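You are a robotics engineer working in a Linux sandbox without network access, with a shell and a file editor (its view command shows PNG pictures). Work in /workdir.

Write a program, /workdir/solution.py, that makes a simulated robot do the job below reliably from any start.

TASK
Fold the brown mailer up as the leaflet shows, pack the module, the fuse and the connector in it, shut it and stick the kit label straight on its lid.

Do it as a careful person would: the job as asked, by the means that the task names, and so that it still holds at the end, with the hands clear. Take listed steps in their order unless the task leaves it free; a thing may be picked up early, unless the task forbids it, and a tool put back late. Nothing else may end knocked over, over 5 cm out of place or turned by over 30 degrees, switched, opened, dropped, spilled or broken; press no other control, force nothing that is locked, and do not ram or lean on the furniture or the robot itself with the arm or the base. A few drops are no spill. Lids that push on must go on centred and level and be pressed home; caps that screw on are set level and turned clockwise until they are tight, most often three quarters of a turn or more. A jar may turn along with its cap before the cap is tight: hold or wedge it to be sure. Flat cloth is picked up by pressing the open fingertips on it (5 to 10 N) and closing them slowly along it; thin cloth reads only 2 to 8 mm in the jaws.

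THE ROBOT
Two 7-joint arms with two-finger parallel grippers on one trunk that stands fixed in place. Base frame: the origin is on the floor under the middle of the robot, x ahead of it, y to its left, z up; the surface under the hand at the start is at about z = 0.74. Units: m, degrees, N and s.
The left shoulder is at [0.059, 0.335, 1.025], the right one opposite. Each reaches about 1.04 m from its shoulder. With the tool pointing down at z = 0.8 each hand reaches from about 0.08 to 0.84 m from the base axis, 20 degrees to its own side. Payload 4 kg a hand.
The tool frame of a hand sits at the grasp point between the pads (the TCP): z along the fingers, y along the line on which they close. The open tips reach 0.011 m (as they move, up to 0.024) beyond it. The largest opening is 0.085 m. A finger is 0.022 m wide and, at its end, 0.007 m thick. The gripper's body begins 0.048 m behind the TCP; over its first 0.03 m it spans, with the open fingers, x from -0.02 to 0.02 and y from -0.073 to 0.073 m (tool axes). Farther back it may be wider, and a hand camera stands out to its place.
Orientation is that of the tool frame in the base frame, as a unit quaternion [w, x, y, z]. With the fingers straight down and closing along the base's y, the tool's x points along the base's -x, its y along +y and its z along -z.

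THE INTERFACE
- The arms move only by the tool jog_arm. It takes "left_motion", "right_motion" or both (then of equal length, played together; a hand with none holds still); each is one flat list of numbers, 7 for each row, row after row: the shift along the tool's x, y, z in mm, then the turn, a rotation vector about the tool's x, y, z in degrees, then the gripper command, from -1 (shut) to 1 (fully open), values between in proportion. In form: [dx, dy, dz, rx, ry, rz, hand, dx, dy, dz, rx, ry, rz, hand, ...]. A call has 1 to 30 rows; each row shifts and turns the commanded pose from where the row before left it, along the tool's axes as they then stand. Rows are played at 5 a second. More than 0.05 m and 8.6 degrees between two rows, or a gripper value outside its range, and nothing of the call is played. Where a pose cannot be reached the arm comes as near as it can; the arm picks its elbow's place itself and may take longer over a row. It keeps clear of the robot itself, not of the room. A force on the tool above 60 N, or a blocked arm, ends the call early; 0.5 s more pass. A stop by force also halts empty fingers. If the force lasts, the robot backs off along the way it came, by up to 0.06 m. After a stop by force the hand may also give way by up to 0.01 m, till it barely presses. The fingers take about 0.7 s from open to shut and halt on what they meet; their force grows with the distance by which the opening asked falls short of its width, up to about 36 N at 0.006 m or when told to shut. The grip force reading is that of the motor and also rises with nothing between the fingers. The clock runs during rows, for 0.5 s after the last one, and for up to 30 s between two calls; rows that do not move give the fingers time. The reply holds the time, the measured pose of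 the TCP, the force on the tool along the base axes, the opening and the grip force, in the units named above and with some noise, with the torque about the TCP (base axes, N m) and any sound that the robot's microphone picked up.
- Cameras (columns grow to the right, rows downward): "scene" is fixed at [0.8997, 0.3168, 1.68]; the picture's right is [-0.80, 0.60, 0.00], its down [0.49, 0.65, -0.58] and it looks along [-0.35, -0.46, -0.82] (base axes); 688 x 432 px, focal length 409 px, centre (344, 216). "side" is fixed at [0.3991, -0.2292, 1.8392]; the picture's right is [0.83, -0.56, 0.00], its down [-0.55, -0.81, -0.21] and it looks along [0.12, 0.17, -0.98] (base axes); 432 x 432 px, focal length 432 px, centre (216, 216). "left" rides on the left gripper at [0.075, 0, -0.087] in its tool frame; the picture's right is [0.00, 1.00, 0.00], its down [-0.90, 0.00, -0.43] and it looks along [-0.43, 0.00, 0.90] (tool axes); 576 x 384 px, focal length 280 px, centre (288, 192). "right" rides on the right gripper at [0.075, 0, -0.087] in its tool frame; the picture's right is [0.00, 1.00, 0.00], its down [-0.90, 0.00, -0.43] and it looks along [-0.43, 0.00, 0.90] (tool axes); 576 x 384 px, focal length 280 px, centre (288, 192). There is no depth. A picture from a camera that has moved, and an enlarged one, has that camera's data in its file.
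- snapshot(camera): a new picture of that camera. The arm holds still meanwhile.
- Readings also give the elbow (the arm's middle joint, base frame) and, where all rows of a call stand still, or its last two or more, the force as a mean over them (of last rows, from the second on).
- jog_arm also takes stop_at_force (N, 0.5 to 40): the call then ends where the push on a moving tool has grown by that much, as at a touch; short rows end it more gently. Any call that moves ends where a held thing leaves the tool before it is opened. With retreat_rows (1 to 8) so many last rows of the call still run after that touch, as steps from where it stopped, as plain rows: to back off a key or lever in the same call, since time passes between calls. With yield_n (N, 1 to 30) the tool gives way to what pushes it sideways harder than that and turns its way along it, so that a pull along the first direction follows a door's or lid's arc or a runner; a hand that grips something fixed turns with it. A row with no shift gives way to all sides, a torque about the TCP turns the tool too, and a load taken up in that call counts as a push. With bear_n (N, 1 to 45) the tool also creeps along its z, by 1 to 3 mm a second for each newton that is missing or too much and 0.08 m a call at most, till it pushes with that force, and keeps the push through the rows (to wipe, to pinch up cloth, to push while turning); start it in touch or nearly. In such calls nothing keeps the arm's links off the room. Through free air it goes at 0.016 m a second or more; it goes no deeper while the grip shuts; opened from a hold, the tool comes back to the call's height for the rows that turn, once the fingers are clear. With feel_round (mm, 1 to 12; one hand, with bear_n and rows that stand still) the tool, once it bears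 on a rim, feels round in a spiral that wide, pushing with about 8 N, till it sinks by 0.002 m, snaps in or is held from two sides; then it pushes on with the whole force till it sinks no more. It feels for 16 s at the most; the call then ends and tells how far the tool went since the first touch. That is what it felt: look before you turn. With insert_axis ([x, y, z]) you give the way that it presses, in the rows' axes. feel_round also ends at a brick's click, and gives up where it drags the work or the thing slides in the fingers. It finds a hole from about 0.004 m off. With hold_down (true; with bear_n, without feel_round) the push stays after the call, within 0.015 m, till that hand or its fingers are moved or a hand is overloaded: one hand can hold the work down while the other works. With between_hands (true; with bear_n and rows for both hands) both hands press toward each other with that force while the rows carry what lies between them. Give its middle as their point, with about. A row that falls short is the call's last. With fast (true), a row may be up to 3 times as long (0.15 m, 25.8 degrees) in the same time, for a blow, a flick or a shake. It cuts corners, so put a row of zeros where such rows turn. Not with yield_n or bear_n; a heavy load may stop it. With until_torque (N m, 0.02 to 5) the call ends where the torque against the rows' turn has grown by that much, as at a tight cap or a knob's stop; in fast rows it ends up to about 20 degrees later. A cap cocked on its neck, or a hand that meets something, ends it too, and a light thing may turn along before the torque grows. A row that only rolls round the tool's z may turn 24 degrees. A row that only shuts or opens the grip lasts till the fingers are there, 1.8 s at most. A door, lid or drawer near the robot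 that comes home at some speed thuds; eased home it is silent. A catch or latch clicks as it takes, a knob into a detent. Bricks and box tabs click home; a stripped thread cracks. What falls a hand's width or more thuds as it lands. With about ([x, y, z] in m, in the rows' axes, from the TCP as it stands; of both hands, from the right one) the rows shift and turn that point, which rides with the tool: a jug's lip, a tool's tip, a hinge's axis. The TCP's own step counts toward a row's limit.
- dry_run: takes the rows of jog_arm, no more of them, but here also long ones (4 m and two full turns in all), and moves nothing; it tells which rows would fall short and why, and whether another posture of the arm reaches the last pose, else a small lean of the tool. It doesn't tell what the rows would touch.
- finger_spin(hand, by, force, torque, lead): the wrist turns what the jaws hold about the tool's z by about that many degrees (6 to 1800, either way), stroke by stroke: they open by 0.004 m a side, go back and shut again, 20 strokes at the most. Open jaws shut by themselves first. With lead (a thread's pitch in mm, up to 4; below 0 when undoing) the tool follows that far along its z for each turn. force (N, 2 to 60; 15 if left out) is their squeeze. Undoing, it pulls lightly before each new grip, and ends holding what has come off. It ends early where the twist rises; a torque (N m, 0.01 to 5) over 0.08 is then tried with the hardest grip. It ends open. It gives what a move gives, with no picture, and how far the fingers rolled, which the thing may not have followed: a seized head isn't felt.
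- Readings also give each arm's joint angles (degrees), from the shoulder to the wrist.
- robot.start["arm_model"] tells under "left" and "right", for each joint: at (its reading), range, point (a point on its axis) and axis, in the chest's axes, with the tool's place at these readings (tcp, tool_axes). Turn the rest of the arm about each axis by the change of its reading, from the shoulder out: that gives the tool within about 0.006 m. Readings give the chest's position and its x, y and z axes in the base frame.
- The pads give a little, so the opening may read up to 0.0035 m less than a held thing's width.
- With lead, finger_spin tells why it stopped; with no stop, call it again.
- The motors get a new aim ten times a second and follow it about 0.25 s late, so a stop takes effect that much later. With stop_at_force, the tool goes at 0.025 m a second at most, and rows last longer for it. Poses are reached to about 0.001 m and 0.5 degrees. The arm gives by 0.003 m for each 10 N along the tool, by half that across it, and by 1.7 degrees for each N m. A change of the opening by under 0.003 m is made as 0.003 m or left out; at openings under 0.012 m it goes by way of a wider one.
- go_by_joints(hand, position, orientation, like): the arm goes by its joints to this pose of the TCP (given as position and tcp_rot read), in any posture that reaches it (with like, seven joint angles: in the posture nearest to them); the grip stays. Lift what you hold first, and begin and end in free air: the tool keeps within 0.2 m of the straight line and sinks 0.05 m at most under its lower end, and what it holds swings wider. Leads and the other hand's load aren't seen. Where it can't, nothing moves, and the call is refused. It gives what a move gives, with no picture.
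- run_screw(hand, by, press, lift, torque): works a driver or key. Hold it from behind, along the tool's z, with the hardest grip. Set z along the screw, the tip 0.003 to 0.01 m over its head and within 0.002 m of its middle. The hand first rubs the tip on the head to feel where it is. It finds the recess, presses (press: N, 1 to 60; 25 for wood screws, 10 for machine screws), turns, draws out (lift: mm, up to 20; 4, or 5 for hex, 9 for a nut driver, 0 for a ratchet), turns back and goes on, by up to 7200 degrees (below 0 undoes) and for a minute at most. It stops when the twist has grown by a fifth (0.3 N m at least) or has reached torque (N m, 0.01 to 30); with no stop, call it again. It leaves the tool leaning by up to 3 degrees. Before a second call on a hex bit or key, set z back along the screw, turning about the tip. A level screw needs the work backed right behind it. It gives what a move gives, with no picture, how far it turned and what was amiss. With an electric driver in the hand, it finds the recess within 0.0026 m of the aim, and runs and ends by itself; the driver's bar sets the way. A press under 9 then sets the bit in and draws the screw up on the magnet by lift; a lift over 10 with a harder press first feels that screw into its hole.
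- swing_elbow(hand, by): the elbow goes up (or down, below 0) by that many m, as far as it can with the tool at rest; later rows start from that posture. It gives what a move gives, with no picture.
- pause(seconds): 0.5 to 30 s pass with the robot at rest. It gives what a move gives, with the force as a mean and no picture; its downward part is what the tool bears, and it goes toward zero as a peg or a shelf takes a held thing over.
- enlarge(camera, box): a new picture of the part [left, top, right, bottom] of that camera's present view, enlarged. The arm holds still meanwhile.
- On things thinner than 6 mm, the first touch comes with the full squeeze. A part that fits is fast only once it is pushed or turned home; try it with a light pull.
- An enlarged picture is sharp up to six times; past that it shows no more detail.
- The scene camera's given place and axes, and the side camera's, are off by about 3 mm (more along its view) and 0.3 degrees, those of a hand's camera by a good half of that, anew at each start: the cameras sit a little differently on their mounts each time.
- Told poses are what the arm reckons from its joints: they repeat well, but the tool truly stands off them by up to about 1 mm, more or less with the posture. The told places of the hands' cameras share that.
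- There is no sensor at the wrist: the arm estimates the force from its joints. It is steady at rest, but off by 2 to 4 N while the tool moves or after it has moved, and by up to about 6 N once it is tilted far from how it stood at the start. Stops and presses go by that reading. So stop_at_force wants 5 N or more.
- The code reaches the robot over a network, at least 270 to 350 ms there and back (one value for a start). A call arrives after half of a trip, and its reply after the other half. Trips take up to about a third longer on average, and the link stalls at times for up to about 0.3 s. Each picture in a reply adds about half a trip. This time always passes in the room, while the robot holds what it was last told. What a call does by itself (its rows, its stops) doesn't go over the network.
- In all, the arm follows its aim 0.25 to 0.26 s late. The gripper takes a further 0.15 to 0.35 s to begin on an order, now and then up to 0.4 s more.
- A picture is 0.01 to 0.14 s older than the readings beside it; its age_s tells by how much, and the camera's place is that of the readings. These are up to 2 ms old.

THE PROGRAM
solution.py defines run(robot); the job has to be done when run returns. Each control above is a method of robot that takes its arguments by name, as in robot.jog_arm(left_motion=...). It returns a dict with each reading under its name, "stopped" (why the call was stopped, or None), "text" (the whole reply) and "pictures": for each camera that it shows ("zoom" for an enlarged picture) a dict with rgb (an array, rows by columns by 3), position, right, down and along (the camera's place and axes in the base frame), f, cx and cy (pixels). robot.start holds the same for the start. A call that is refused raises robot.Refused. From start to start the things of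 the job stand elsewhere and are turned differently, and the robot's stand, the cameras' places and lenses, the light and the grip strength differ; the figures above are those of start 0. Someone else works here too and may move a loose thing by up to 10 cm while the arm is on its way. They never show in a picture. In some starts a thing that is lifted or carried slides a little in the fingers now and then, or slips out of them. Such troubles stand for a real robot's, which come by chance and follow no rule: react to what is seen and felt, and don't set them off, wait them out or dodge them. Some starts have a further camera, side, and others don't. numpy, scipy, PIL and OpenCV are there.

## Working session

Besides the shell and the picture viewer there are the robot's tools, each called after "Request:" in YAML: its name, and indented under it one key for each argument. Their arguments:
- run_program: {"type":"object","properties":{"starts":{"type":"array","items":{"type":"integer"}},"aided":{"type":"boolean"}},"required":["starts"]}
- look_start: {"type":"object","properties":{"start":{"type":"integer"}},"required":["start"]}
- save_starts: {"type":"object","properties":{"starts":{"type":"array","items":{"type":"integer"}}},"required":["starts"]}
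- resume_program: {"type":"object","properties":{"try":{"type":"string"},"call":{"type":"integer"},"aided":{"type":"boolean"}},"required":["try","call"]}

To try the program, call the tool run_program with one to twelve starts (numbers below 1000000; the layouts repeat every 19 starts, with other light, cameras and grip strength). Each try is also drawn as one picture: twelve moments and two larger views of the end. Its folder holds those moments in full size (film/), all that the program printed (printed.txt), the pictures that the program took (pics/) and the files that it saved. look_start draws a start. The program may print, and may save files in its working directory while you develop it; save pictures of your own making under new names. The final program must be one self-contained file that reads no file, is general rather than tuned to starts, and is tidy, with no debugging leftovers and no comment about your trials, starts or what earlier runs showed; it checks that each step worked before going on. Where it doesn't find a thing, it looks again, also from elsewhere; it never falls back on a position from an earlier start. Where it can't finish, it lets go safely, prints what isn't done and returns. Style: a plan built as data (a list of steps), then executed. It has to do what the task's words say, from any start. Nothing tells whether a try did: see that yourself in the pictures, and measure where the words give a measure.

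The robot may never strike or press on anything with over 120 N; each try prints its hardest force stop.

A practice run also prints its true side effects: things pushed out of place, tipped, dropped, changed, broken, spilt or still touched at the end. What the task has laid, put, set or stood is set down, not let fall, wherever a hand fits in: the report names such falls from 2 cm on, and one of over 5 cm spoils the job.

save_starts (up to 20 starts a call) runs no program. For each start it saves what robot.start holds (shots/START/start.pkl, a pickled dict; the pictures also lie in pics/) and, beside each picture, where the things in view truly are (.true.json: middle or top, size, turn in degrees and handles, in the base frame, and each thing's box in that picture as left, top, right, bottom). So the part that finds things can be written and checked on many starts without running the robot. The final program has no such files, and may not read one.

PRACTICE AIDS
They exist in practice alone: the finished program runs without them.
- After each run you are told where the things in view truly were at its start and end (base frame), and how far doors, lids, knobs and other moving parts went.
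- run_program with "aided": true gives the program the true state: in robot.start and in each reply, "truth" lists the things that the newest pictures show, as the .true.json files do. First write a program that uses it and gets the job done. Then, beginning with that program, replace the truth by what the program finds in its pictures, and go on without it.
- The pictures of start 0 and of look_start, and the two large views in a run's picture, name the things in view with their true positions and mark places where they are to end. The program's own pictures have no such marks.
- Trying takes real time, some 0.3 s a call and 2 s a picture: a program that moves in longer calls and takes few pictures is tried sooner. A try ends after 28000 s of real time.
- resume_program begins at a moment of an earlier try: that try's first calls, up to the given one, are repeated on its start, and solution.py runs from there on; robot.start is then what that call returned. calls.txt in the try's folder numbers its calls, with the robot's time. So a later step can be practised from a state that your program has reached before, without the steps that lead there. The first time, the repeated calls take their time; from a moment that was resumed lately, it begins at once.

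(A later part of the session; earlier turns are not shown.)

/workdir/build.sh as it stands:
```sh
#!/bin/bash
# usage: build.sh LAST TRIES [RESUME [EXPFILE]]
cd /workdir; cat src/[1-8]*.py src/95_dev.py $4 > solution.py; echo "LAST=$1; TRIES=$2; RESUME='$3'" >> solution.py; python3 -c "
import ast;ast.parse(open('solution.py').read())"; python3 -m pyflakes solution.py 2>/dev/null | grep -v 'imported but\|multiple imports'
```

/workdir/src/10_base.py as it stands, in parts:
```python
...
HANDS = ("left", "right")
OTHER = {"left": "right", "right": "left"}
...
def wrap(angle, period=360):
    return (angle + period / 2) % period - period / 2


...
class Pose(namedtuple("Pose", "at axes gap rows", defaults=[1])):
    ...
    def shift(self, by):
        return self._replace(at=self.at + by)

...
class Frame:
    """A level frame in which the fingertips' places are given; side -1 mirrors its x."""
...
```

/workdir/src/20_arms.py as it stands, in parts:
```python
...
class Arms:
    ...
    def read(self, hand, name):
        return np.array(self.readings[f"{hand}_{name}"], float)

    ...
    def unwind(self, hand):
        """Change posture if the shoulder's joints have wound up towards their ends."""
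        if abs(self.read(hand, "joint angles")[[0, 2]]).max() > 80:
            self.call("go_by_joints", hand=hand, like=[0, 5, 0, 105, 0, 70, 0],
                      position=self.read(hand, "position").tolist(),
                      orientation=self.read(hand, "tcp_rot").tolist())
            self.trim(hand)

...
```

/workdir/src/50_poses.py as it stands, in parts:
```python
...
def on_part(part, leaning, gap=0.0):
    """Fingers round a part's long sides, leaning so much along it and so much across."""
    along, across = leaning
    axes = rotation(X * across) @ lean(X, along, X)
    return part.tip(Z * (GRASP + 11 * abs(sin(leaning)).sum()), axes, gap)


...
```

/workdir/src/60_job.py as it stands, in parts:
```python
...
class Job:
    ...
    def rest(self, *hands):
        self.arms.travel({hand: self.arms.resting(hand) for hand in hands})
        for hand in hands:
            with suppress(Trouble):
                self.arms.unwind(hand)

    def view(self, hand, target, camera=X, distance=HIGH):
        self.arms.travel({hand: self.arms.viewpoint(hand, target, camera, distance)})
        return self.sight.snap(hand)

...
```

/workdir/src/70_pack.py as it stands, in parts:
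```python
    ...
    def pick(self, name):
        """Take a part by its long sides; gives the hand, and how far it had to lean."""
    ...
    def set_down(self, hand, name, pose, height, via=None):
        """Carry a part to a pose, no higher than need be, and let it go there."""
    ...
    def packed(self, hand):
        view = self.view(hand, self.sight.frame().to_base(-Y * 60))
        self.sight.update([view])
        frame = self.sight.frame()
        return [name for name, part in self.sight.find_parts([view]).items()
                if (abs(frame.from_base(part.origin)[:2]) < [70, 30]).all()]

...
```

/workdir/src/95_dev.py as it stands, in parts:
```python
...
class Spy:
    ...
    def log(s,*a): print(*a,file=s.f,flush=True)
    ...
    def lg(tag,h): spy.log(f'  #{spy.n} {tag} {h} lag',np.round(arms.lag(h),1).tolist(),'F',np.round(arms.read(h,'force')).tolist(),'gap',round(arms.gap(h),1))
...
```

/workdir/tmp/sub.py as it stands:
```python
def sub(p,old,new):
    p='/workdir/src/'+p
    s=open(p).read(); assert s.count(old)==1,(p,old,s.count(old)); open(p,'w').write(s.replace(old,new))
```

```bash
cd /workdir; cat src/70_pack.py
```

```text
    # ---- the parts

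    def seek(self, name):
        """Look for a part where it last was, then all over the table."""
        last = self.sight.parts[name].origin
        for x, y in [last[:2], (450, 330), (620, 200), (400, 60), (450, -150)]:
            hand = nearer_hand((x, y))
            self.rest(OTHER[hand])
            found = self.sight.find_parts([self.view(hand, np.array([x, y, last[2]]))])
            self.sight.parts.update(found)
            if name in found:
                return
        raise Trouble(f"the {name} isn't to be seen")

    def pick(self, name):
        """Take a part by its long sides; gives the hand, and how far it had to lean."""
        arms, sight = self.arms, self.sight
        width = PARTS[name][1]
        for _ in range(4):
            known = sight.parts[name]
            hand = nearer_hand(known.origin)
            away = heading(known.origin - arms.shoulder[hand])
            part = Frame(known.origin, away + wrap(known.yaw - away, 180))
            self.rest(OTHER[hand])
            hover = arms.viewpoint(hand, part.origin, part.axes @ X, 150)
            arms.approach(hand, hover)
            seen = sight.find_parts([sight.snap(hand)]).get(name)
            if seen is None:
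                self.seek(name)
                continue
            sight.parts[name] = seen
            if norm(seen.origin - known.origin) < 25:
                break
        else:
            raise Trouble(f"the {name} doesn't stay put")
        part = sight.parts[name] = Frame(seen.origin, part.yaw + wrap(seen.yaw - part.yaw, 180))

        def spare(leaning):
            at, axes, *_ = on_part(part, leaning)
            return min(4, *arms.slack(hand, np.array([at, at + Z * 40]), axes))

        leaning = max(LEANINGS, key=spare)
        shut, loose = (on_part(part, leaning, width).grip(gap) for gap in (0, width + 18))
        arms.go(hand, loose.shift(Z * 40).slow(4))
        arms.trim(hand)
        arms.go(hand, loose.slow(4), shut.slow(6))
        self.way_back[hand] = [shut.shift(Z * 110), shut.shift(Z * 15), shut.shift(Z).slow(3),
                               loose.slow(5)]
        arms.go(hand, shut.shift(Z * 15).slow(3), shut.shift(Z * 35).slow(2))
        self.check_held(hand, name)
        return hand, leaning

    def check_held(self, hand, name):
        if not min(PARTS[name][1:]) - 8 < self.arms.gap(hand) < PARTS[name][1] + 6:
            del self.way_back[hand]
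            raise Trouble(f"the {name} isn't in the fingers")

    def set_down(self, hand, name, pose, height, via=None):
        """Carry a part to a pose, no higher than need be, and let it go there."""
        arms = self.arms
        width = arms.gap(hand)
        pose = pose.shift(pose.axes[:, 2] * (tip_reach(0) - tip_reach(width)))
        over = pose.shift(Z * height)
        mailer = KDTree(self.sight.frame().to_base(skin(self.sight.state)))
        first = over if via is None else over.shift(via)
        points = np.vstack([hull(step) - Z * 12 for step in arms.route(hand, first)])
        if mailer.query(points)[0].min() < 25 or self.room.clearance(points).min() < 10:
            arms.travel({hand: arms.above(hand, first)})
        else:
            arms.travel({hand: first})
        arms.go(hand, first, over)
        arms.trim(hand)
        self.check_held(hand, name)
        arms.go(hand, pose.shift(Z * 14), pose.slow(4))
        self.check_held(hand, name)
        del self.way_back[hand]
        arms.go(hand, pose.grip(width + 9).slow(5), over.grip(width + 9))

    def pack(self, name, x):
        """Set a part crosswise on the floor, the hand leaning clear of the walls and the lid."""
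        length, width, _ = PARTS[name]
        if name in self.packed("left"):
            return
        hand, leaning = self.pick(name)
        if any(leaning):  # only an upright hand fits into the tray
            taken = self.sight.frame().to_base(taken_up(self.sight.state, tray_stances()))
            self.park(name, taken, hand, leaning)
            hand, leaning = self.pick(name)
        if any(leaning):
            raise Trouble(f"the {name} can't be taken from straight above")
        frame, tilt = self.sight.frame(), 14 * np.sign(x)
        axes = rotation(X * 5) @ lean(-X, tilt, -Y)
        z = CARD + 1 + GRASP + width / 2 * abs(sin(tilt)) + length / 2 * sin(5)
        via = frame.axes @ [190 * OUTWARD[hand] - x, -40, 0]
        self.set_down(hand, name, frame.tip(np.array([x, 2, z]), axes), 75, via)
        self.arms.go(hand, self.arms.aim[hand].shift(frame.axes @ [0, -25, 60]))
        if name not in self.packed(hand):
            raise Trouble(f"the {name} isn't in the tray")

    def packed(self, hand):
        view = self.view(hand, self.sight.frame().to_base(-Y * 60))
        self.sight.update([view])
        frame = self.sight.frame()
        return [name for name, part in self.sight.find_parts([view]).items()
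                if (abs(frame.from_base(part.origin)[:2]) < [70, 30]).all()]

    # ---- the lid

    def fold_wing(self, side):
        arms, sight, hand = self.arms, self.sight, side_hand(side)
        holder = OTHER[hand]
        self.rest(hand)
        grip = self.pinch_flap(holder, -side, -10, 0)
        arms.go(holder, grip.shift(-Z * 8).slow(3))
        frame, angles = sight.frame(side), sight.angles(side)

        def pushing(angle, off=0):
            return at_wing(frame, {**angles, "wing": angle}, off)

        start, outward = pushing(0, 12), frame.axes @ X
        arms.approach(hand, start.shift(outward * 70 + Z * 100), start.shift(outward * 50 + Z * 10))
        arms.go(hand, start)
        self.overfold(hand, pushing, 0, 152, 80)
        arms.go(hand, pushing(80).shift(outward * 70 + Z * 10))
        self.let_go(holder)
        self.look(HANDS, {("wing", side): 92})
        self.require("the lid's wing", ("wing", side), 75, 120)

    def pinch_flap(self, hand, side, out, slant):
        arms, sight = self.arms, self.sight
        self.look([hand])
        frame, angles = sight.frame(side), sight.angles()
        wide, shut = (on_flap(frame, angles, out, slant, gap) for gap in (40, 0))
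        arms.travel({hand: arms.above(hand, wide, HIGH + 20)})
        arms.go(hand, wide.back(75 - out).slow(2))
        arms.trim(hand)
        arms.go(hand, wide, wide, shut.slow(6))
        if not 1.2 < arms.gap(hand) < 7:
            raise Trouble("the fingers missed the flap")
        return shut

    def hold_rim(self, side):
        """Bear on the top of a side wall, out of the lid's way."""
        hand = side_hand(side)
        self.look([hand])
        frame = self.sight.frame(side)
        pose = frame.tip(np.array([93.5, 0, 62]), lean(X, 30, X), OPEN)
        self.arms.approach(hand, pose.shift(frame.axes @ [60, 0, 170]),
                           pose.shift(frame.axes @ [8, 0, 22]))
        self.bear(hand, pose, 25)

    def fold_flap(self):
        arms, sight = self.arms, self.sight
        self.rest("left")
        self.hold_rim(-1)
        self.pinch_flap("left", 1, 14, 35)
        frame, now = sight.frame(), sight.angles()

        def bending(lid, flap, gap=0):
            return on_flap(frame, {"back": 89, "lid": lid, "flap": flap}, 14, 35, gap)

        keys = [(now["lid"] + now["back"] - 89, now["flap"]), (-6, 20), (-12, 45), (-15, 72)]
        arms.go("left", *[bending(*key) for key in through(keys, 5)])
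        arms.wait(5)
        loose = bending(-5, 44, 24)
        arms.go("left", *[bending(*key) for key in steps((-15, 72), (-5, 44), 5)], loose.slow(5),
                loose.back(60))
        self.look(["left"], {"flap": 39})
        self.let_go("right")
        self.require("the flap", "flap", 25, 75)

    def open_lid(self):
        """Push a half-shut lid back by the edge of its flap, until it stays upright."""
        frame, angles = self.sight.frame(), self.sight.angles()

        def pushing(lid):
            edge, _, _ = on_panel("flap", {**angles, "lid": lid}, LENGTH["flap"])
            return frame.touch(edge - Z * 12, Y, lean(X, 0, X))

        start = pushing(angles["lid"]).shift(frame.axes @ Y * -12)
        self.arms.approach("left", start.shift(Z * 100), start)
        self.overfold("left", pushing, angles["lid"], -35, 5)
        self.arms.go("left", pushing(5).shift(frame.axes @ [0, -20, 40]))
        self.look(["left"], {"lid": 0, "flap": angles["flap"]})
        self.require("the lid", "lid", -15, 15)

    def shut_lid(self):
        """Draw the lid over by its flap, lead the flap in behind the front wall, press it home."""
        arms, sight = self.arms, self.sight
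        self.look(HANDS, {key: sight.state[key] for key in ("lid", "flap")})
        self.rest("left")
        self.hold_rim(-1)
        self.look(["left"])
        if sight.state["lid"] > 15:
            self.open_lid()
        frame, now = sight.frame(), sight.angles()
        hooks = [(now["lid"] + now["back"] - 90, now["flap"], 38, 0), (12, 52, 39, 0),
                 (24, 66, 40, 0), (30, 82, 40, 0), (36, 98, 39, 0), (44, 112, 38, 10)]
        spans = [(44, 112, 38, 45), (56, 114, 33, 36), (64, 114, 29, 33), (72, 109, 26, 33)]
        pushes = [(72, 28, 36), (73, 20, 56), (80, 10, 66), (90, 3, 66)]
        arms.approach("left", hooking(frame, *hooks[0]).shift(Z * 50), hooking(frame, *hooks[0], 8))
        arms.go("left", *[hooking(frame, *key) for key in through(hooks[:4], 4)])
        if norm(arms.lag("left")) > 9:
            raise Trouble("the flap doesn't bend")
        arms.go("left", *[hooking(frame, *key) for key in through(hooks[3:], 4)[1:]],
                *[spanning(frame, *key) for key in through(spans, 2.5)[1:]],
                *[on_lid(frame, *key) for key in through(pushes, 2.5)[1:]])
        home = on_lid(frame, *pushes[-1])
        arms.go("left", home.shift(-Z * 5).slow(4))
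        arms.wait(6)
        arms.go("left", home.shift(Z * 10).slow(4))
        self.let_go("right")
        self.look(HANDS, {"lid": 90, "flap": 90})
        self.require("the lid", "lid", 84, 97)
        sight.state["flap"] = 90

    # ---- the label

    def label_grasp(self):
        """The hand, swing and tilt that best suit both a free corner of the label and the lid."""
        arms, mailer, options = self.arms, self.sight.frame(), []
        for hand, swing, tilt in product(HANDS, SWINGS, (75, 70, 65)):
            taking = sum(peeling(self.label, hand, swing, tilt), [])
            place = label_place(mailer, -OUTWARD[hand])
            poses = taking + [laying(place, swing, 0, 90), laying(place, swing, 45, 50)]
            points = np.array([hull(pose)[8:] for pose in poses])
            beside = np.maximum(0, abs(mailer.from_base(points[:len(taking)])) - [92, 58, 60])
            reach = min(arms.slack(hand, pose.at, pose.axes) for pose in poses)
            room = min(self.room.clearance(points[points[..., 2] > arms.table + 80]).min(),
                       norm(beside).min() - 20, norm(points[..., :2]).min() - 180)
            spare = min(reach, room / 3, 8)
            score = spare + 3 * min(0, spare - 2) + tilt / 4 - SWINGS[swing]
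            crossing = hand != nearer_hand(self.label.origin)
            options.append((score - 7 * crossing, hand, swing, tilt))
        return max(options)[1:]

    def take_label(self):
        """Pinch the label at a corner that stands out from the feeder, and peel it off."""
        arms, sight = self.arms, self.sight
        for distance in (HIGH - FEEDER, 150):
            view = self.view_label(X, distance)
            guess = sight.spot_label([view]) or self.label
            self.label = nudged(guess, *sight.fit_label(view, guess))
        self.rest(*HANDS)
        hand, swing, tilt = self.label_grasp()
        if hand != nearer_hand(self.label.origin):
            arms.travel({OTHER[hand]: arms.resting(OTHER[hand], 640)})
        way_in, (loose, shut), way_up = peeling(self.label, hand, swing, tilt)
        arms.approach(hand, *way_in)
        arms.go(hand, loose.slow(4), shut.slow(6))
        self.way_back[hand] = [way_up[-1], shut.slow(8), loose.slow(5)]
        arms.go(hand, *way_up)
        self.grasp = hand, swing

    def lay_label(self):
        """Bring the label over the lid, see how it hangs, pin it down and slide the fingers out."""
        arms, sight = self.arms, self.sight
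        if self.pinned:
            return
        if self.grasp is None:
            self.take_label()
        hand, swing = self.grasp
        pin, place = OTHER[hand], label_place(sight.frame(), -OUTWARD[hand])
        arms.go(hand, laying(place, swing, 0, 140), laying(place, swing, 0, 90))
        arms.trim(hand)
        view = self.view(pin, place.to_base(-X * 110), distance=HIGH - 59)
        sight.update([view])
        if norm(label_place(sight.frame()).origin - place.origin) > 5:
            raise Trouble("the mailer has been moved")
        try:
            hanging = sight.fit_label(view, place.shifted(Z * 90), True)
        except Trouble:
            self.grasp = None
            raise
        holding, pinning = partial(laying, nudged(place, *-hanging), swing), dabbing(place, -22, 0)
        arms.approach(pin, pinning.shift(Z * 110))
        arms.go(hand, holding(-8, 40).slow(4), holding(-4, 25).slow(3), holding(-1, 11).slow(3))
        arms.go(pin, pinning.shift(Z * 15), pinning.shift(-Z * 6).slow(4))
        self.way_back, self.grasp, self.pinned = {}, None, True
        arms.go(hand, holding(-1, 11, 14).slow(5), holding(13, 11, 14).slow(4),
                holding(38, 11, 14).slow(4), holding(45, 50, 14))
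        arms.withdraw(pin, 50)
        self.rest(*HANDS)

    def press_label(self):
        """Press the label down all over, and see that it lies straight."""
        place = label_place(self.sight.frame())
        self.arms.approach("left", dabbing(place, -36, 22).shift(Z * 30))
        self.arms.go("left", *[dabbing(place, x, y).shift(Z * z).slow(2) for x in (-36, -12, 12, 36)
                               for y in (22, 0, -22) for z in (8, -5, -5, 8)])
        view = self.view("left", place.origin, distance=190)
        self.rest("left")
        self.sight.update([view])
        x, y, yaw = self.sight.fit_label(view, label_place(self.sight.frame()))
        if max(abs(x), abs(y)) > 15 or abs(yaw) > 5:
            raise Trouble("the label isn't straight on the lid")
```

```bash
cd /workdir; cat > exp/a.py <<'E'
GRASP_AS=('left',0,65)
def PRE(job):
    global LEANINGS
    keep=LEANINGS
    for name,leaning,xy in (('module',(0,11),(540,-130)),('fuse',(0,-11),(340,-200)),('connector',(10,8),(560,10))):
        LEANINGS=[leaning]
        hand,l=job.pick(name); job.lg('held',hand)
        spot=Frame([*xy,740],job.sight.parts[name].yaw)
        job.set_down(hand,name,on_part(spot,l).shift(Z),40); job.sight.parts[name]=spot
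        job.view(hand,spot.origin); T=job.arms.robot.fresh.get(name); job.log(name,T and (T['centre'],T['yaw'],T['tilt']),round(wrap(spot.yaw)))
    LEANINGS=keep
E
./build.sh 21 3 097_start63/state13.pkl exp/a.py; grep -n "== 13" runs/097_start63/log.txt; python3 - <<'E'
import pickle
d=pickle.load(open('/workdir/runs/097_start63/state13.pkl','rb'))
print({k:v for k,v in d['state'].items() if k in('x','y','yaw')},d['parts'],d['label'])
E
```

```text
74:== 13 pack the module #310 t=878 [19, 21, 140] [13, -24, 143]
{'x': np.float64(417.1054975691198), 'y': np.float64(27.810171878165175), 'yaw': np.float64(449.4106250078238)} {'fuse': (array([469.89868164, 406.80215454, 740.        ]), 24.91687774658203), 'module': (array([573.06054688, 400.00698853, 740.        ]), 12.245426177978516), 'connector': (array([635.68280029, 278.38644409, 740.        ]), 179.82911682128906)} (array([ 525., -325.,  815.]), 300.0)
```

Request:
resume_program:
  try: "097_start63"
  call: 310
  aided: true

```text
start 63: the program ran to its end; ended at 1486 s after 273 calls; force stops 0; side effects: none; picture: runs/100_start63/film.png
truly, at the start (base frame, m): brown mailer middle [0.419, 0.086, 0.741], turned -116.0 degrees; module middle [0.575, 0.404, 0.749], turned -169.0 degrees; brown mailer inside top [0.422, 0.084, 0.743], turned -116.0 degrees; fuse middle [0.515, 0.331, 0.75], turned -153.0 degrees; connector middle [0.632, 0.279, 0.751], turned -178.0 degrees; kit label middle [0.522, -0.324, 0.815], turned -66.0 degrees; brown mailer left inner wall middle [0.5, 0.251, 0.741], turned to 0.0 degrees (shut 90.0, open 0.0); brown mailer left wall top middle [0.486, 0.223, 0.741], turned to 0.0 degrees (shut 90.0, open 0.0); brown mailer right back ear middle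 [0.445, -0.052, 0.741], turned to 0.0 degrees (shut 90.0, open 0.0); brown mailer right lid wing middle [0.528, -0.08, 0.741], turned to 0.0 degrees (shut 90.0, open 0.0); brown mailer left outer wall middle [0.472, 0.194, 0.741], turned to -0.0 degrees (shut 90.0, open 0.0); brown mailer left front ear middle [0.393, 0.224, 0.741], turned to -0.0 degrees (shut 90.0, open 0.0); brown mailer right outer wall middle [0.366, -0.022, 0.741], turned to -0.0 degrees (shut 90.0, open 0.0); brown mailer right wall top middle [0.352, -0.051, 0.741], turned to 0.0 degrees (shut 90.0, open 0.0); brown mailer right inner wall middle [0.338, -0.079, 0.741], turned to 0.0 degrees (shut 90.0, open 0.0); brown mailer back wall middle [0.496, 0.048, 0.741], turned to -0.0 degrees (shut 90.0, open 0.0)
truly, at the end (base frame, m): brown mailer middle [0.418, 0.031, 0.741], turned 89.0 degrees; module middle [0.416, 0.028, 0.752], turned 179.0 degrees; brown mailer inside top [0.414, 0.031, 0.743], turned 89.0 degrees; fuse middle [0.421, -0.025, 0.753], turned -180.0 degrees; connector middle [0.415, 0.083, 0.754], turned 176.0 degrees; kit label middle [0.415, 0.032, 0.799], turned -91.0 degrees; brown mailer right wall top middle [0.418, 0.118, 0.799], turned to 93.0 degrees (shut 90.0, open 0.0); brown mailer right outer wall middle [0.418, 0.122, 0.771], turned to 89.5 degrees (shut 90.0, open 0.0); brown mailer right lid wing middle [0.418, 0.109, 0.776], turned to 93.4 degrees (shut 90.0, open 0.0); brown mailer right inner wall middle [0.418, 0.114, 0.771], turned to 86.3 degrees (shut 90.0, open 0.0); brown mailer lid middle [0.417, 0.031, 0.797], turned to 91.3 degrees (shut 90.0, open 0.0); label feeder middle [0.566, -0.304, 0.777], turned -66.0 degrees; brown mailer back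 wall middle [0.362, 0.031, 0.771], turned to 91.1 degrees (shut 90.0, open 0.0); brown mailer front wall middle [0.474, 0.03, 0.77], turned to 89.4 degrees (shut 90.0, open 0.0); brown mailer tuck flap middle [0.471, 0.03, 0.769], turned to 88.2 degrees (shut 90.0, open 0.0); green plug middle [0.356, -0.588, 0.746], turned -90.0 degrees
truly, parts that move: brown mailer left inner wall turns from 90 (shut) to 0 (open) degrees: 0 at the start, 0 to 87.2 on the way, 87.2 at the end; brown mailer left wall top turns from 90 (shut) to 0 (open) degrees: 0 at the start, 0 to 92.4 on the way, 92.1 at the end; brown mailer right back ear turns from 90 (shut) to 0 (open) degrees: 0 at the start, 0 to 89.5 on the way, 89.5 at the end; brown mailer right lid wing turns from 90 (shut) to 0 (open) degrees: 0 at the start, -1.3 to 156.9 on the way, 93.4 at the end; brown mailer left outer wall turns from 90 (shut) to 0 (open) degrees: -0 at the start, -0 to 90.4 on the way, 89.5 at the end; brown mailer left front ear turns from 90 (shut) to 0 (open) degrees: -0 at the start, -0 to 90 on the way, 89.5 at the end; brown mailer right outer wall turns from 90 (shut) to 0 (open) degrees: -0 at the start, -0 to 89.5 on the way, 89.5 at the end; brown mailer right wall top turns from 90 (shut) to 0 (open) degrees: 0 at the start, 0 to 93.1 on the way, 93 at the end
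14 trouble: the left hand can't reach its pose
15 trouble: the left hand can't reach its pose
21 trouble: the left hand can't reach its pose
21 trouble: the left hand can't reach its pose
21 trouble: the left hand can't reach its pose
```

```bash
cd /workdir; cut -c1-230 runs/100_start63/log.txt
```

```text
  #318 picked module ('left', (0, 11)) [574.0, 403.0] 43.5
  #318 held left lag [-0.1, -0.6, -0.3] F [1.0, 1.0, -0.0] gap 43.5
module ([0.541, -0.131, 0.749], -168.0, 0) 12
  #331 picked fuse ('left', (0, -11)) [470.0, 410.0] 23.5
  #331 held left lag [-0.8, -1.3, -1.0] F [0.0, 1.0, -0.0] gap 23.5
fuse ([0.341, -0.199, 0.75], -154.0, 0) 25
  #344 picked connector ('left', (10, 8)) [633.0, 278.0] 29.6
  #344 held left lag [0.2, -0.4, 0.8] F [0.0, -0.0, -2.0] gap 29.6
connector ([0.56, 0.01, 0.751], -178.0, 0) 2
== 13 pack the module #350 t=970 [30, 18, 134] [9, -32, 144]
  #352 l (417,28,449) err -1.2 0.2 0.1 mis 0 L1/0
  #355 swing right [24, -21, 139]
  #355 right hand  row 1 elbows [0.0888, 0.334, 1.4448] [0.237, -0.206, 1.3861] at [0.3811, 0.381, 1.0288] [0.5395, -0.1328, 1.0308]
  #360 picked module ('right', (0, 0)) [541.0, -132.0] 42.0
  #367 swing right [23, -16, 137]
  #367 right hand  row 1 elbows [0.0888, 0.334, 1.4448] [0.2271, -0.1599, 1.372] at [0.3811, 0.381, 1.0288] [0.4776, 0.0274, 1.03]
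  #368 r (416,28,449) err -1.5 0.0 0.0 mis 0 L1/0
== 14 pack the fuse #368 t=1005 [9, 33, 144] [23, -16, 137]
  #369 NEAR arms 99
  #369 left hand o row 8 (row 8: the arm would meet the other arm; short by 0.01 m and 0.0 degrees) elbows [0.2981, 0.3909, 1.367] [0.2291, -0.163, 1.3719] at [0.451, 0.1158, 1.0286] [0.4813, 0.0228, 1.0301]
  #370 NEAR arms 99
  #370 swing left [30, 39, 137]
  #370 left hand o row 1 elbows [0.2971, 0.3907, 1.3671] [0.2289, -0.1621, 1.3719] at [0.451, 0.1158, 1.0287] [0.4812, 0.0233, 1.0303]
  #371 NEAR arms 99
  #371 left hand o row 1 (row 1: the arm would meet the other arm; short by 0.026 m and 0.0 degrees) elbows [0.2971, 0.3907, 1.3671] [0.2289, -0.1621, 1.3719] at [0.451, 0.1158, 1.0288] [0.4812, 0.0233, 1.0303]
  #372 NEAR arms 99
  #372 swing left [30, 39, 137]
  #372 left hand o row 1 elbows [0.2971, 0.3907, 1.3671] [0.2289, -0.1621, 1.3719] at [0.451, 0.1158, 1.0288] [0.4812, 0.0233, 1.0303]
  #373 NEAR arms 99
  #373 left hand o row 1 (row 1: the arm would meet the other arm; short by 0.026 m and 0.0 degrees) elbows [0.2971, 0.3907, 1.3671] [0.2289, -0.1621, 1.3719] at [0.451, 0.1158, 1.0288] [0.4812, 0.0233, 1.0303]
  #374 NEAR arms 99
  #374 swing left [30, 39, 137]
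  #374 left hand o row 1 elbows [0.2971, 0.3907, 1.3671] [0.2289, -0.1621, 1.3719] at [0.451, 0.1158, 1.0288] [0.4812, 0.0233, 1.0303]
  #375 NEAR arms 99
  #375 left hand o row 1 (row 1: the arm would meet the other arm; short by 0.026 m and 0.0 degrees) elbows [0.2971, 0.3907, 1.3671] [0.2289, -0.1621, 1.3719] at [0.451, 0.1158, 1.0288] [0.4812, 0.0233, 1.0303]
  #376 NEAR arms 99
  #376 swing left [30, 39, 137]
  #376 left hand o row 1 elbows [0.2971, 0.3907, 1.3671] [0.2289, -0.1621, 1.3719] at [0.451, 0.1158, 1.0288] [0.4812, 0.0233, 1.0303]
  #377 NEAR arms 99
  #377 left hand o row 1 (row 1: the arm would meet the other arm; short by 0.026 m and 0.0 degrees) elbows [0.2971, 0.3907, 1.3671] [0.2289, -0.1621, 1.3719] at [0.451, 0.1158, 1.0288] [0.4812, 0.0233, 1.0303]
  #378 NEAR arms 99
  #378 swing left [30, 39, 137]
  #378 left hand o row 1 elbows [0.2971, 0.3907, 1.3671] [0.2289, -0.1621, 1.3719] at [0.451, 0.1158, 1.0288] [0.4812, 0.0233, 1.0303]
  #379 NEAR arms 99
  #379 left hand o row 1 (row 1: the arm would meet the other arm; short by 0.026 m and 0.0 degrees) elbows [0.2971, 0.3907, 1.3671] [0.2289, -0.1621, 1.3719] at [0.451, 0.1158, 1.0288] [0.4812, 0.0233, 1.0303]
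  #379 TROUBLE the left hand can't reach its pose ['pack', 'packed', 'view', 'travel', 'move']
  #381 swing left [8, 41, 144]
  #381 left hand o row 1 elbows [0.0849, 0.4139, 1.4362] [0.2261, -0.16, 1.3721] at [0.3804, 0.38, 1.0319] [0.4776, 0.0271, 1.03]
  #384 l (417,28,449) err -1.4 -0.2 0.1 mis 0 L1/0
  #391 picked fuse ('right', (0, 0)) [335.0, -204.0] 22.0
  #398 r (417,28,449) err -1.2 0.0 0.0 mis 0 L1/0
== 15 pack the connector #398 t=1068 [9, 41, 144] [22, -15, 137]
  #399 NEAR arms 106
  #399 left hand o row 8 (row 8: the arm would meet the other arm; short by 0.019 m and 0.0 degrees) elbows [0.262, 0.3669, 1.392] [0.223, -0.152, 1.3692] at [0.4515, 0.1239, 1.0296] [0.4807, 0.0225, 1.03]
  #400 NEAR arms 105
  #400 swing left [26, 37, 139]
  #400 left hand o row 1 elbows [0.2611, 0.368, 1.393] [0.223, -0.152, 1.3692] at [0.4516, 0.1237, 1.0298] [0.4805, 0.0231, 1.0305]
  #401 NEAR arms 105
  #401 left hand o row 1 (row 1: the arm would meet the other arm; short by 0.03 m and 0.0 degrees) elbows [0.2611, 0.368, 1.393] [0.223, -0.152, 1.3692] at [0.4516, 0.1237, 1.0298] [0.4805, 0.0231, 1.0305]
  #402 NEAR arms 105
  #402 swing left [26, 37, 139]
  #402 left hand o row 1 elbows [0.2611, 0.368, 1.393] [0.223, -0.151, 1.3689] at [0.4516, 0.1237, 1.0298] [0.4805, 0.0231, 1.0305]
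  #403 NEAR arms 105
  #403 left hand o row 1 (row 1: the arm would meet the other arm; short by 0.03 m and 0.0 degrees) elbows [0.2611, 0.368, 1.393] [0.223, -0.151, 1.3689] at [0.4516, 0.1237, 1.0298] [0.4805, 0.0231, 1.0305]
  #404 NEAR arms 105
  #404 swing left [26, 37, 139]
  #404 left hand o row 1 elbows [0.2611, 0.368, 1.393] [0.223, -0.151, 1.3689] at [0.4516, 0.1237, 1.0298] [0.4805, 0.0231, 1.0305]
  #405 NEAR arms 105
  #405 left hand o row 1 (row 1: the arm would meet the other arm; short by 0.03 m and 0.0 degrees) elbows [0.2611, 0.368, 1.393] [0.223, -0.151, 1.3689] at [0.4516, 0.1237, 1.0298] [0.4805, 0.0231, 1.0305]
  #406 NEAR arms 105
  #406 swing left [26, 37, 139]
  #406 left hand o row 1 elbows [0.2611, 0.368, 1.393] [0.223, -0.151, 1.3689] at [0.4516, 0.1237, 1.0298] [0.4805, 0.0231, 1.0305]
  #407 NEAR arms 105
  #407 left hand o row 1 (row 1: the arm would meet the other arm; short by 0.03 m and 0.0 degrees) elbows [0.2611, 0.368, 1.393] [0.223, -0.151, 1.3689] at [0.4516, 0.1237, 1.0298] [0.4805, 0.0231, 1.0305]
  #408 NEAR arms 105
  #408 swing left [26, 37, 139]
  #408 left hand o row 1 elbows [0.2611, 0.368, 1.393] [0.223, -0.151, 1.3689] at [0.4516, 0.1237, 1.0298] [0.4805, 0.0231, 1.0305]
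  #409 NEAR arms 105
  #409 left hand o row 1 (row 1: the arm would meet the other arm; short by 0.03 m and 0.0 degrees) elbows [0.2611, 0.368, 1.393] [0.223, -0.151, 1.3689] at [0.4516, 0.1237, 1.0298] [0.4805, 0.0231, 1.0305]
  #409 TROUBLE the left hand can't reach its pose ['pack', 'packed', 'view', 'travel', 'move']
  #413 l (417,28,449) err -1.3 -0.1 0.1 mis 0 L1/0
  #416 swing left [32, 21, 133]
  #416 left hand o row 1 elbows [0.3231, 0.213, 1.3321] [0.088, -0.326, 1.445] at [0.5623, 0.0116, 1.0298] [0.3792, -0.3803, 1.0316]
  #421 picked connector ('left', (0, 0)) [560.0, 9.0] 28.1
  #428 l (417,28,449) err -1.4 -0.1 0.1 mis 0 L1/0
== 16 fold the lid's first wing #428 t=1123 [25, 25, 139] [9, -33, 144]
  #431 r (417,28,449) err -1.1 -0.3 0.2 mis 0 L2/0
  #449 lr (417,29,449) err -0.5 -1.0 0.0 mis 0 w+94/94 L3/0
== 17 fold the lid's other wing #449 t=1177 [14, 31, 144] [14, -26, 143]
  #452 l (417,29,449) err -0.4 -0.9 -0.0 mis 0 L3/0
  #469 swing right [12, -22, 143]
  #469 right hand  row 1 elbows [0.1429, 0.3149, 1.4371] [0.1239, -0.221, 1.4258] at [0.4166, 0.1991, 1.0293] [0.4168, -0.1412, 1.0299]
  #471 lr (416,28,449) err -0.3 0.2 0.0 mis 0 w-93/92 L4/1
== 18 fold the flap #471 t=1231 [14, 31, 144] [12, -22, 143]
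  #474 swing right [14, -26, 143]
  #474 right hand  row 1 elbows [0.0902, 0.338, 1.444] [0.1391, -0.26, 1.4319] at [0.381, 0.3797, 1.0289] [0.4163, -0.1417, 1.0298]
  #475 r (416,28,449) err -0.4 -0.1 -0.0 mis 0 L4/1
  #481 l (416,28,449) err -0.5 -1.2 0.5 mis 0 L3/1
  #489 l (416,29,449) err -0.3 0.2 0.2 mis 0 T36/38 L-1/-3
  #492 swing right [12, -23, 143]
  #492 right hand  row 1 elbows [0.142, 0.3162, 1.437] [0.1181, -0.229, 1.4289] at [0.4156, 0.1976, 1.0298] [0.4147, -0.1722, 1.0307]
== 19 shut the lid #492 t=1292 [14, 32, 144] [12, -23, 143]
  #495 lr (416,29,449) err -0.3 -0.7 0.3 mis 0 T37/38 L-1/-3
  #498 r (416,29,450) err -0.4 -0.8 0.5 mis 0 L-1/-3
  #501 swing right [26, -20, 137]
  #501 right hand  row 1 elbows [0.0872, 0.338, 1.4449] [0.2578, -0.2009, 1.373] at [0.3793, 0.3794, 1.0279] [0.4146, -0.0775, 0.8335]
  #505 l (416,30,449) err -0.7 -0.5 0.4 mis 0 L-1/-3
  #509 STOP stopped in row 19 (left hand): the held thing left the tool; the commanded pose is now the measured one
  #516 swing right [12, -23, 143]
  #516 right hand  row 1 elbows [0.2961, 0.176, 1.337] [0.1211, -0.2273, 1.4278] at [0.4704, 0.029, 0.8256] [0.4157, -0.1697, 1.0299]
  #519 lr (418,30,449) err 0.9 -1.2 0.4 mis 0 T90/? L90/91
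== 20 lay the label on the lid #519 t=1359 [14, 32, 144] [14, -25, 143]
  #522 swing right [24, -28, 140]
  #522 right hand  row 1 elbows [0.0861, 0.3411, 1.4451] [0.241, -0.28, 1.4023] at [0.3799, 0.3799, 1.029] [0.5479, -0.3107, 1.0299]
  #523 label fit [0.3, 2.1, 0.2]
  #526 label fit [0.3, 1.9, 0.1]
  #527 grasp ('left', 0, 65)
  #529 swing right [19, -40, 142]
  #529 right hand  row 1 elbows [0.087, 0.3411, 1.4451] [0.1889, -0.403, 1.419] at [0.3799, 0.3799, 1.0289] [0.3824, -0.6392, 1.0299]
  #536 r (417,30,450) err 0.3 -1.0 0.8 mis 0 L90/91
  #536 label fit [-2.1, 0.5, -1.7]
  #544 JOINTS swing_elbow left [55, 6, 71, 107, 174, -71, -162]
  #544 swing left [10, 30, 144]
  #544 left hand o row 1 elbows [0.096, 0.296, 1.443] [0.088, -0.3449, 1.444] at [0.3808, 0.3805, 1.0299] [0.3821, -0.3804, 1.0299]
== 21 press the label down #544 t=1431 [10, 30, 144] [9, -34, 144]
  #545 JOINTS jog_arm left [62, 65, 128, 101, 126, -118, -175]
  #545 left hand o row 9 (row 9: joint 6, 7 at its end (1 is at the shoulder); short by 0.023 m and 8.0 degrees) elbows [0.2549, 0.0, 1.198] [0.088, -0.3449, 1.444] at [0.4136, 0.2326, 1.0298] [0.382, -0.3805, 1.03]
  #546 JOINTS swing_elbow left [62, 65, 127, 101, 126, -118, -175]
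  #546 swing left [26, 0, 120]
  #546 left hand o row 1 elbows [0.256, -0.0001, 1.199] [0.088, -0.3449, 1.444] at [0.4136, 0.2324, 1.0299] [0.3821, -0.3804, 1.0299]
  #547 JOINTS jog_arm left [62, 65, 127, 101, 126, -118, -175]
  #547 left hand o row 1 (row 1: joint 6, 7 at its end (1 is at the shoulder); short by 0.023 m and 8.0 degrees) elbows [0.256, -0.0001, 1.199] [0.088, -0.3449, 1.444] at [0.4136, 0.2325, 1.0298] [0.3819, -0.3802, 1.0299]
  #548 JOINTS swing_elbow left [62, 65, 127, 101, 126, -118, -175]
  #548 swing left [26, 0, 120]
  #548 left hand o row 1 elbows [0.256, -0.0001, 1.199] [0.088, -0.3449, 1.444] at [0.4135, 0.2324, 1.0298] [0.3819, -0.3802, 1.0299]
  #549 JOINTS jog_arm left [62, 65, 127, 101, 126, -118, -175]
  #549 left hand o row 1 (row 1: joint 6, 7 at its end (1 is at the shoulder); short by 0.023 m and 8.0 degrees) elbows [0.256, -0.0001, 1.199] [0.088, -0.3449, 1.444] at [0.4135, 0.2324, 1.0298] [0.3819, -0.3802, 1.0299]
  #550 JOINTS swing_elbow left [62, 65, 127, 101, 126, -118, -175]
  #550 swing left [26, 0, 120]
  #550 left hand o row 1 elbows [0.256, -0.0001, 1.199] [0.088, -0.3449, 1.444] at [0.4136, 0.2324, 1.0298] [0.3819, -0.3802, 1.0299]
  #551 JOINTS jog_arm left [62, 65, 127, 101, 126, -118, -175]
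  #551 left hand o row 1 (row 1: joint 6, 7 at its end (1 is at the shoulder); short by 0.023 m and 8.0 degrees) elbows [0.256, -0.0001, 1.199] [0.088, -0.3449, 1.444] at [0.4135, 0.2324, 1.0298] [0.3819, -0.3802, 1.0299]
  #552 JOINTS swing_elbow left [62, 65, 127, 101, 126, -118, -175]
  #552 swing left [26, 0, 120]
  #552 left hand o row 1 elbows [0.256, -0.0001, 1.199] [0.088, -0.3449, 1.444] at [0.4136, 0.2324, 1.0298] [0.3819, -0.3803, 1.0299]
  #553 JOINTS jog_arm left [62, 65, 127, 101, 126, -118, -175]
  #553 left hand o row 1 (row 1: joint 6, 7 at its end (1 is at the shoulder); short by 0.023 m and 8.0 degrees) elbows [0.256, -0.0001, 1.199] [0.088, -0.3449, 1.444] at [0.4135, 0.2324, 1.0298] [0.3819, -0.3802, 1.0299]
  #554 JOINTS swing_elbow left [62, 65, 127, 101, 126, -118, -175]
  #554 swing left [26, 0, 120]
  #554 left hand o row 1 elbows [0.256, -0.0001, 1.199] [0.088, -0.3449, 1.444] at [0.4136, 0.2324, 1.0298] [0.3819, -0.3802, 1.0299]
  #555 JOINTS jog_arm left [62, 65, 127, 101, 126, -118, -175]
  #555 left hand o row 1 (row 1: joint 6, 7 at its end (1 is at the shoulder); short by 0.023 m and 8.0 degrees) elbows [0.256, -0.0001, 1.199] [0.088, -0.3449, 1.444] at [0.4135, 0.2325, 1.0298] [0.3819, -0.3802, 1.0299]
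  #555 TROUBLE the left hand can't reach its pose ['press_label', 'approach', 'travel', 'move']
  #557 JOINTS swing_elbow left [62, 7, 80, 108, 172, -71, -160]
  #557 swing left [10, 28, 144]
  #557 left hand o row 1 elbows [0.0979, 0.2821, 1.441] [0.088, -0.3449, 1.444] at [0.3798, 0.3799, 1.0294] [0.3819, -0.3803, 1.0299]
  #558 JOINTS jog_arm left [62, 8, 80, 108, 172, -71, -160]
  #559 JOINTS jog_arm left [62, 65, 128, 101, 126, -117, -176]
  #559 left hand o row 9 (row 9: joint 6, 7 at its end (1 is at the shoulder); short by 0.024 m and 8.0 degrees) elbows [0.254, -0.0021, 1.196] [0.088, -0.3449, 1.444] at [0.4126, 0.2323, 1.0285] [0.3819, -0.3803, 1.03]
  #560 JOINTS swing_elbow left [62, 65, 128, 101, 126, -117, -176]
  #560 swing left [25, 0, 120]
  #560 left hand o row 1 elbows [0.2539, -0.0021, 1.197] [0.088, -0.3449, 1.444] at [0.4124, 0.2326, 1.0286] [0.3819, -0.3803, 1.0299]
  #561 JOINTS jog_arm left [62, 65, 128, 101, 126, -117, -176]
  #561 left hand o row 1 (row 1: joint 6, 7 at its end (1 is at the shoulder); short by 0.023 m and 8.0 degrees) elbows [0.2539, -0.0021, 1.197] [0.088, -0.3449, 1.444] at [0.4124, 0.2326, 1.0286] [0.3819, -0.3803, 1.0299]
  #562 JOINTS swing_elbow left [62, 65, 128, 101, 126, -117, -176]
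  #562 swing left [25, 0, 120]
  #562 left hand o row 1 elbows [0.2539, -0.0021, 1.197] [0.088, -0.3449, 1.444] at [0.4124, 0.2326, 1.0286] [0.3819, -0.3803, 1.0299]
  #563 JOINTS jog_arm left [62, 65, 128, 101, 126, -117, -176]
  #563 left hand o row 1 (row 1: joint 6, 7 at its end (1 is at the shoulder); short by 0.023 m and 8.0 degrees) elbows [0.2539, -0.0021, 1.197] [0.088, -0.3449, 1.444] at [0.4124, 0.2326, 1.0286] [0.3819, -0.3803, 1.0299]
  #564 JOINTS swing_elbow left [62, 65, 128, 101, 126, -117, -176]
  #564 swing left [25, 0, 120]
  #564 left hand o row 1 elbows [0.2539, -0.0021, 1.197] [0.088, -0.3449, 1.444] at [0.4124, 0.2326, 1.0286] [0.3819, -0.3803, 1.0299]
  #565 JOINTS jog_arm left [62, 65, 128, 101, 126, -117, -176]
  #565 left hand o row 1 (row 1: joint 6, 7 at its end (1 is at the shoulder); short by 0.023 m and 8.0 degrees) elbows [0.2539, -0.0021, 1.197] [0.088, -0.3449, 1.444] at [0.4124, 0.2326, 1.0286] [0.3819, -0.3803, 1.0299]
  #566 JOINTS swing_elbow left [62, 65, 128, 101, 126, -117, -176]
  #566 swing left [25, 0, 120]
  #566 left hand o row 1 elbows [0.2539, -0.0021, 1.197] [0.088, -0.3449, 1.444] at [0.4124, 0.2326, 1.0286] [0.3819, -0.3803, 1.0299]
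  #567 JOINTS jog_arm left [62, 65, 128, 101, 126, -117, -176]
  #567 left hand o row 1 (row 1: joint 6, 7 at its end (1 is at the shoulder); short by 0.023 m and 8.0 degrees) elbows [0.2539, -0.0021, 1.197] [0.088, -0.3449, 1.444] at [0.4124, 0.2326, 1.0286] [0.3819, -0.3803, 1.0299]
  #568 JOINTS swing_elbow left [62, 65, 128, 101, 126, -117, -176]
  #568 swing left [25, 0, 120]
  #568 left hand o row 1 elbows [0.2539, -0.0021, 1.197] [0.088, -0.3449, 1.444] at [0.4124, 0.2326, 1.0286] [0.3819, -0.3803, 1.0299]
  #569 JOINTS jog_arm left [62, 65, 128, 101, 126, -117, -176]
  #569 left hand o row 1 (row 1: joint 6, 7 at its end (1 is at the shoulder); short by 0.023 m and 8.0 degrees) elbows [0.2539, -0.0021, 1.197] [0.088, -0.3449, 1.444] at [0.4124, 0.2326, 1.0286] [0.3819, -0.3803, 1.0299]
  #569 TROUBLE the left hand can't reach its pose ['press_label', 'approach', 'travel', 'move']
  #571 JOINTS swing_elbow left [57, 6, 74, 107, 173, -71, -161]
  #571 swing left [10, 29, 144]
  #571 left hand o row 1 elbows [0.0971, 0.2899, 1.442] [0.088, -0.3449, 1.444] at [0.3805, 0.3795, 1.0297] [0.3819, -0.3803, 1.0299]
  #572 JOINTS jog_arm left [58, 6, 75, 107, 173, -71, -161]
  #573 JOINTS jog_arm left [62, 65, 127, 101, 126, -117, -175]
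  #573 left hand o row 9 (row 9: joint 6, 7 at its end (1 is at the shoulder); short by 0.024 m and 8.0 degrees) elbows [0.254, -0.0009, 1.199] [0.088, -0.3449, 1.444] at [0.4129, 0.2315, 1.0292] [0.3818, -0.3804, 1.03]
  #574 JOINTS swing_elbow left [62, 65, 127, 101, 126, -117, -175]
  #574 swing left [25, 0, 120]
  #574 left hand o row 1 elbows [0.2541, 0.0, 1.1989] [0.088, -0.3449, 1.444] at [0.4128, 0.232, 1.0293] [0.3819, -0.3803, 1.0299]
  #575 JOINTS jog_arm left [62, 65, 127, 101, 126, -117, -175]
  #575 left hand o row 1 (row 1: joint 6, 7 at its end (1 is at the shoulder); short by 0.022 m and 8.0 degrees) elbows [0.2541, 0.0, 1.1989] [0.088, -0.3449, 1.444] at [0.4128, 0.232, 1.0292] [0.3819, -0.3803, 1.0299]
  #576 JOINTS swing_elbow left [62, 65, 127, 101, 126, -117, -175]
  #576 swing left [25, 0, 120]
  #576 left hand o row 1 elbows [0.2541, 0.0, 1.1989] [0.088, -0.3449, 1.444] at [0.4128, 0.232, 1.0292] [0.3818, -0.3803, 1.0299]
  #577 JOINTS jog_arm left [62, 65, 127, 101, 126, -117, -175]
  #577 left hand o row 1 (row 1: joint 6, 7 at its end (1 is at the shoulder); short by 0.023 m and 8.0 degrees) elbows [0.2541, 0.0, 1.1989] [0.088, -0.3449, 1.444] at [0.4128, 0.232, 1.0292] [0.3819, -0.3803, 1.0299]
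  #578 JOINTS swing_elbow left [62, 65, 127, 101, 126, -117, -175]
  #578 swing left [25, 0, 120]
  #578 left hand o row 1 elbows [0.2541, 0.0, 1.1989] [0.088, -0.3449, 1.444] at [0.4129, 0.232, 1.0292] [0.3819, -0.3803, 1.0299]
  #579 JOINTS jog_arm left [62, 65, 127, 101, 126, -117, -175]
  #579 left hand o row 1 (row 1: joint 6, 7 at its end (1 is at the shoulder); short by 0.023 m and 8.0 degrees) elbows [0.2541, 0.0, 1.1989] [0.088, -0.3449, 1.444] at [0.4129, 0.232, 1.0292] [0.3819, -0.3803, 1.0299]
  #580 JOINTS swing_elbow left [62, 65, 127, 101, 126, -117, -175]
  #580 swing left [25, 0, 120]
  #580 left hand o row 1 elbows [0.2541, 0.0, 1.1989] [0.088, -0.3449, 1.444] at [0.4129, 0.232, 1.0292] [0.3818, -0.3803, 1.0299]
  #581 JOINTS jog_arm left [62, 65, 127, 101, 126, -117, -175]
  #581 left hand o row 1 (row 1: joint 6, 7 at its end (1 is at the shoulder); short by 0.023 m and 8.0 degrees) elbows [0.2541, 0.0, 1.1989] [0.088, -0.3449, 1.444] at [0.4128, 0.232, 1.0292] [0.3819, -0.3803, 1.0299]
  #582 JOINTS swing_elbow left [62, 65, 127, 101, 126, -117, -175]
  #582 swing left [25, 0, 120]
  #582 left hand o row 1 elbows [0.2541, 0.0, 1.1989] [0.088, -0.3449, 1.444] at [0.4129, 0.232, 1.0292] [0.3819, -0.3803, 1.0299]
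  #583 JOINTS jog_arm left [62, 65, 127, 101, 126, -117, -175]
  #583 left hand o row 1 (row 1: joint 6, 7 at its end (1 is at the shoulder); short by 0.023 m and 8.0 degrees) elbows [0.2541, 0.0, 1.1989] [0.088, -0.3449, 1.444] at [0.4129, 0.232, 1.0292] [0.3819, -0.3803, 1.0299]
  #583 TROUBLE the left hand can't reach its pose ['press_label', 'approach', 'travel', 'move']
```

```bash
cd /workdir; cat tmp/sub.py; python3 - <<'E'
import sys; sys.path.insert(0,'tmp')
from sub import sub
sub('src/20_arms.py','''        """Change posture if the shoulder's joints have wound up towards their ends."""
        if abs(self.read(hand, "joint angles")[[0, 2]]).max() > 80:''','''        """Change posture if the shoulder has wound up or the wrist has flipped over."""
        if abs(self.read(hand, "joint angles")[[0, 2, 4]]).max() > 80:''')
sub('src/70_pack.py','''    def packed(self, hand):
''','''    def packed(self, hand):
        self.rest(OTHER[hand])
''')
E
sed -n 225,262p runs/100_start63/calls.txt | cut -c1-200; grep -c . runs/100_start63/calls.txt; sed -n 525,545p runs/100_start63/calls.txt | cut -c1-200
```

```text
def sub(p,old,new):
    p='/workdir/src/'+p
    s=open(p).read(); assert s.count(old)==1,(p,old,s.count(old)); open(p,'w').write(s.replace(old,new))
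225 626.9 s jog_arm
226 627.2 s snapshot
227 631.8 s jog_arm
228 634.0 s jog_arm
229 637.6 s jog_arm
230 641.1 s jog_arm
231 643.2 s swing_elbow
232 643.5 s snapshot
233 646.0 s jog_arm
234 648.4 s jog_arm
235 652.2 s jog_arm
236 654.3 s jog_arm
237 657.1 s jog_arm
238 657.5 s snapshot
239 662.1 s jog_arm
240 664.6 s jog_arm
241 666.7 s jog_arm
242 671.6 s pause
243 673.8 s jog_arm
244 678.1 s jog_arm
245 678.5 s snapshot
246 681.9 s jog_arm
247 686.0 s jog_arm
248 688.0 s jog_arm
249 690.3 s jog_arm
250 692.5 s jog_arm
251 699.4 s jog_arm
252 703.7 s jog_arm
253 708.5 s pause
254 714.0 s jog_arm
255 716.8 s jog_arm
256 717.2 s snapshot
257 721.8 s jog_arm
258 723.6 s jog_arm
259 725.9 s jog_arm
260 727.8 s jog_arm
261 728.1 s snapshot
262 730.6 s jog_arm
583
525 1371.4 s jog_arm
526 1371.7 s snapshot
527 1375.2 s jog_arm
528 1377.6 s jog_arm
529 1379.3 s swing_elbow
530 1383.0 s jog_arm
531 1386.5 s jog_arm
532 1390.4 s jog_arm
533 1395.2 s jog_arm
534 1399.8 s jog_arm
535 1404.2 s jog_arm
536 1404.6 s snapshot
537 1409.9 s jog_arm
538 1411.7 s jog_arm
539 1414.6 s jog_arm
540 1417.0 s jog_arm
541 1420.9 s jog_arm
542 1423.8 s jog_arm
543 1429.0 s jog_arm
544 1431.0 s swing_elbow
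545 1433.8 s jog_armTraceback (most recent call last):
  File "<stdin>", line 3, in <module>
  File "/workdir/tmp/sub.py", line 3, in sub
    s=open(p).read(); assert s.count(old)==1,(p,old,s.count(old)); open(p,'w').write(s.replace(old,new))
      ~~~~^^^
FileNotFoundError: [Errno 2] No such file or directory: '/workdir/src/src/20_arms.py'
```

```bash
cd /workdir; python3 - <<'E'
import sys; sys.path.insert(0,'tmp')
from sub import sub
sub('20_arms.py','''        """Change posture if the shoulder's joints have wound up towards their ends."""
        if abs(self.read(hand, "joint angles")[[0, 2]]).max() > 80:''','''        """Change posture if the shoulder has wound up or the wrist has flipped over."""
        if abs(self.read(hand, "joint angles")[[0, 2, 4]]).max() > 80:''')
sub('70_pack.py','''    def packed(self, hand):
''','''    def packed(self, hand):
        self.rest(OTHER[hand])
''')
E
cat > exp/a.py <<'E'
def PRE(job):
    for h in HANDS: job.log(h,job.arms.read(h,'joint angles'))
    try: job.arms.unwind('left')
    except Trouble as e: job.log('refused',e)
    for h in HANDS: job.log(h,job.arms.read(h,'joint angles'))
E
./build.sh 21 1 100_start63/state21.pkl exp/a.py
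```

```text
(no output)
```

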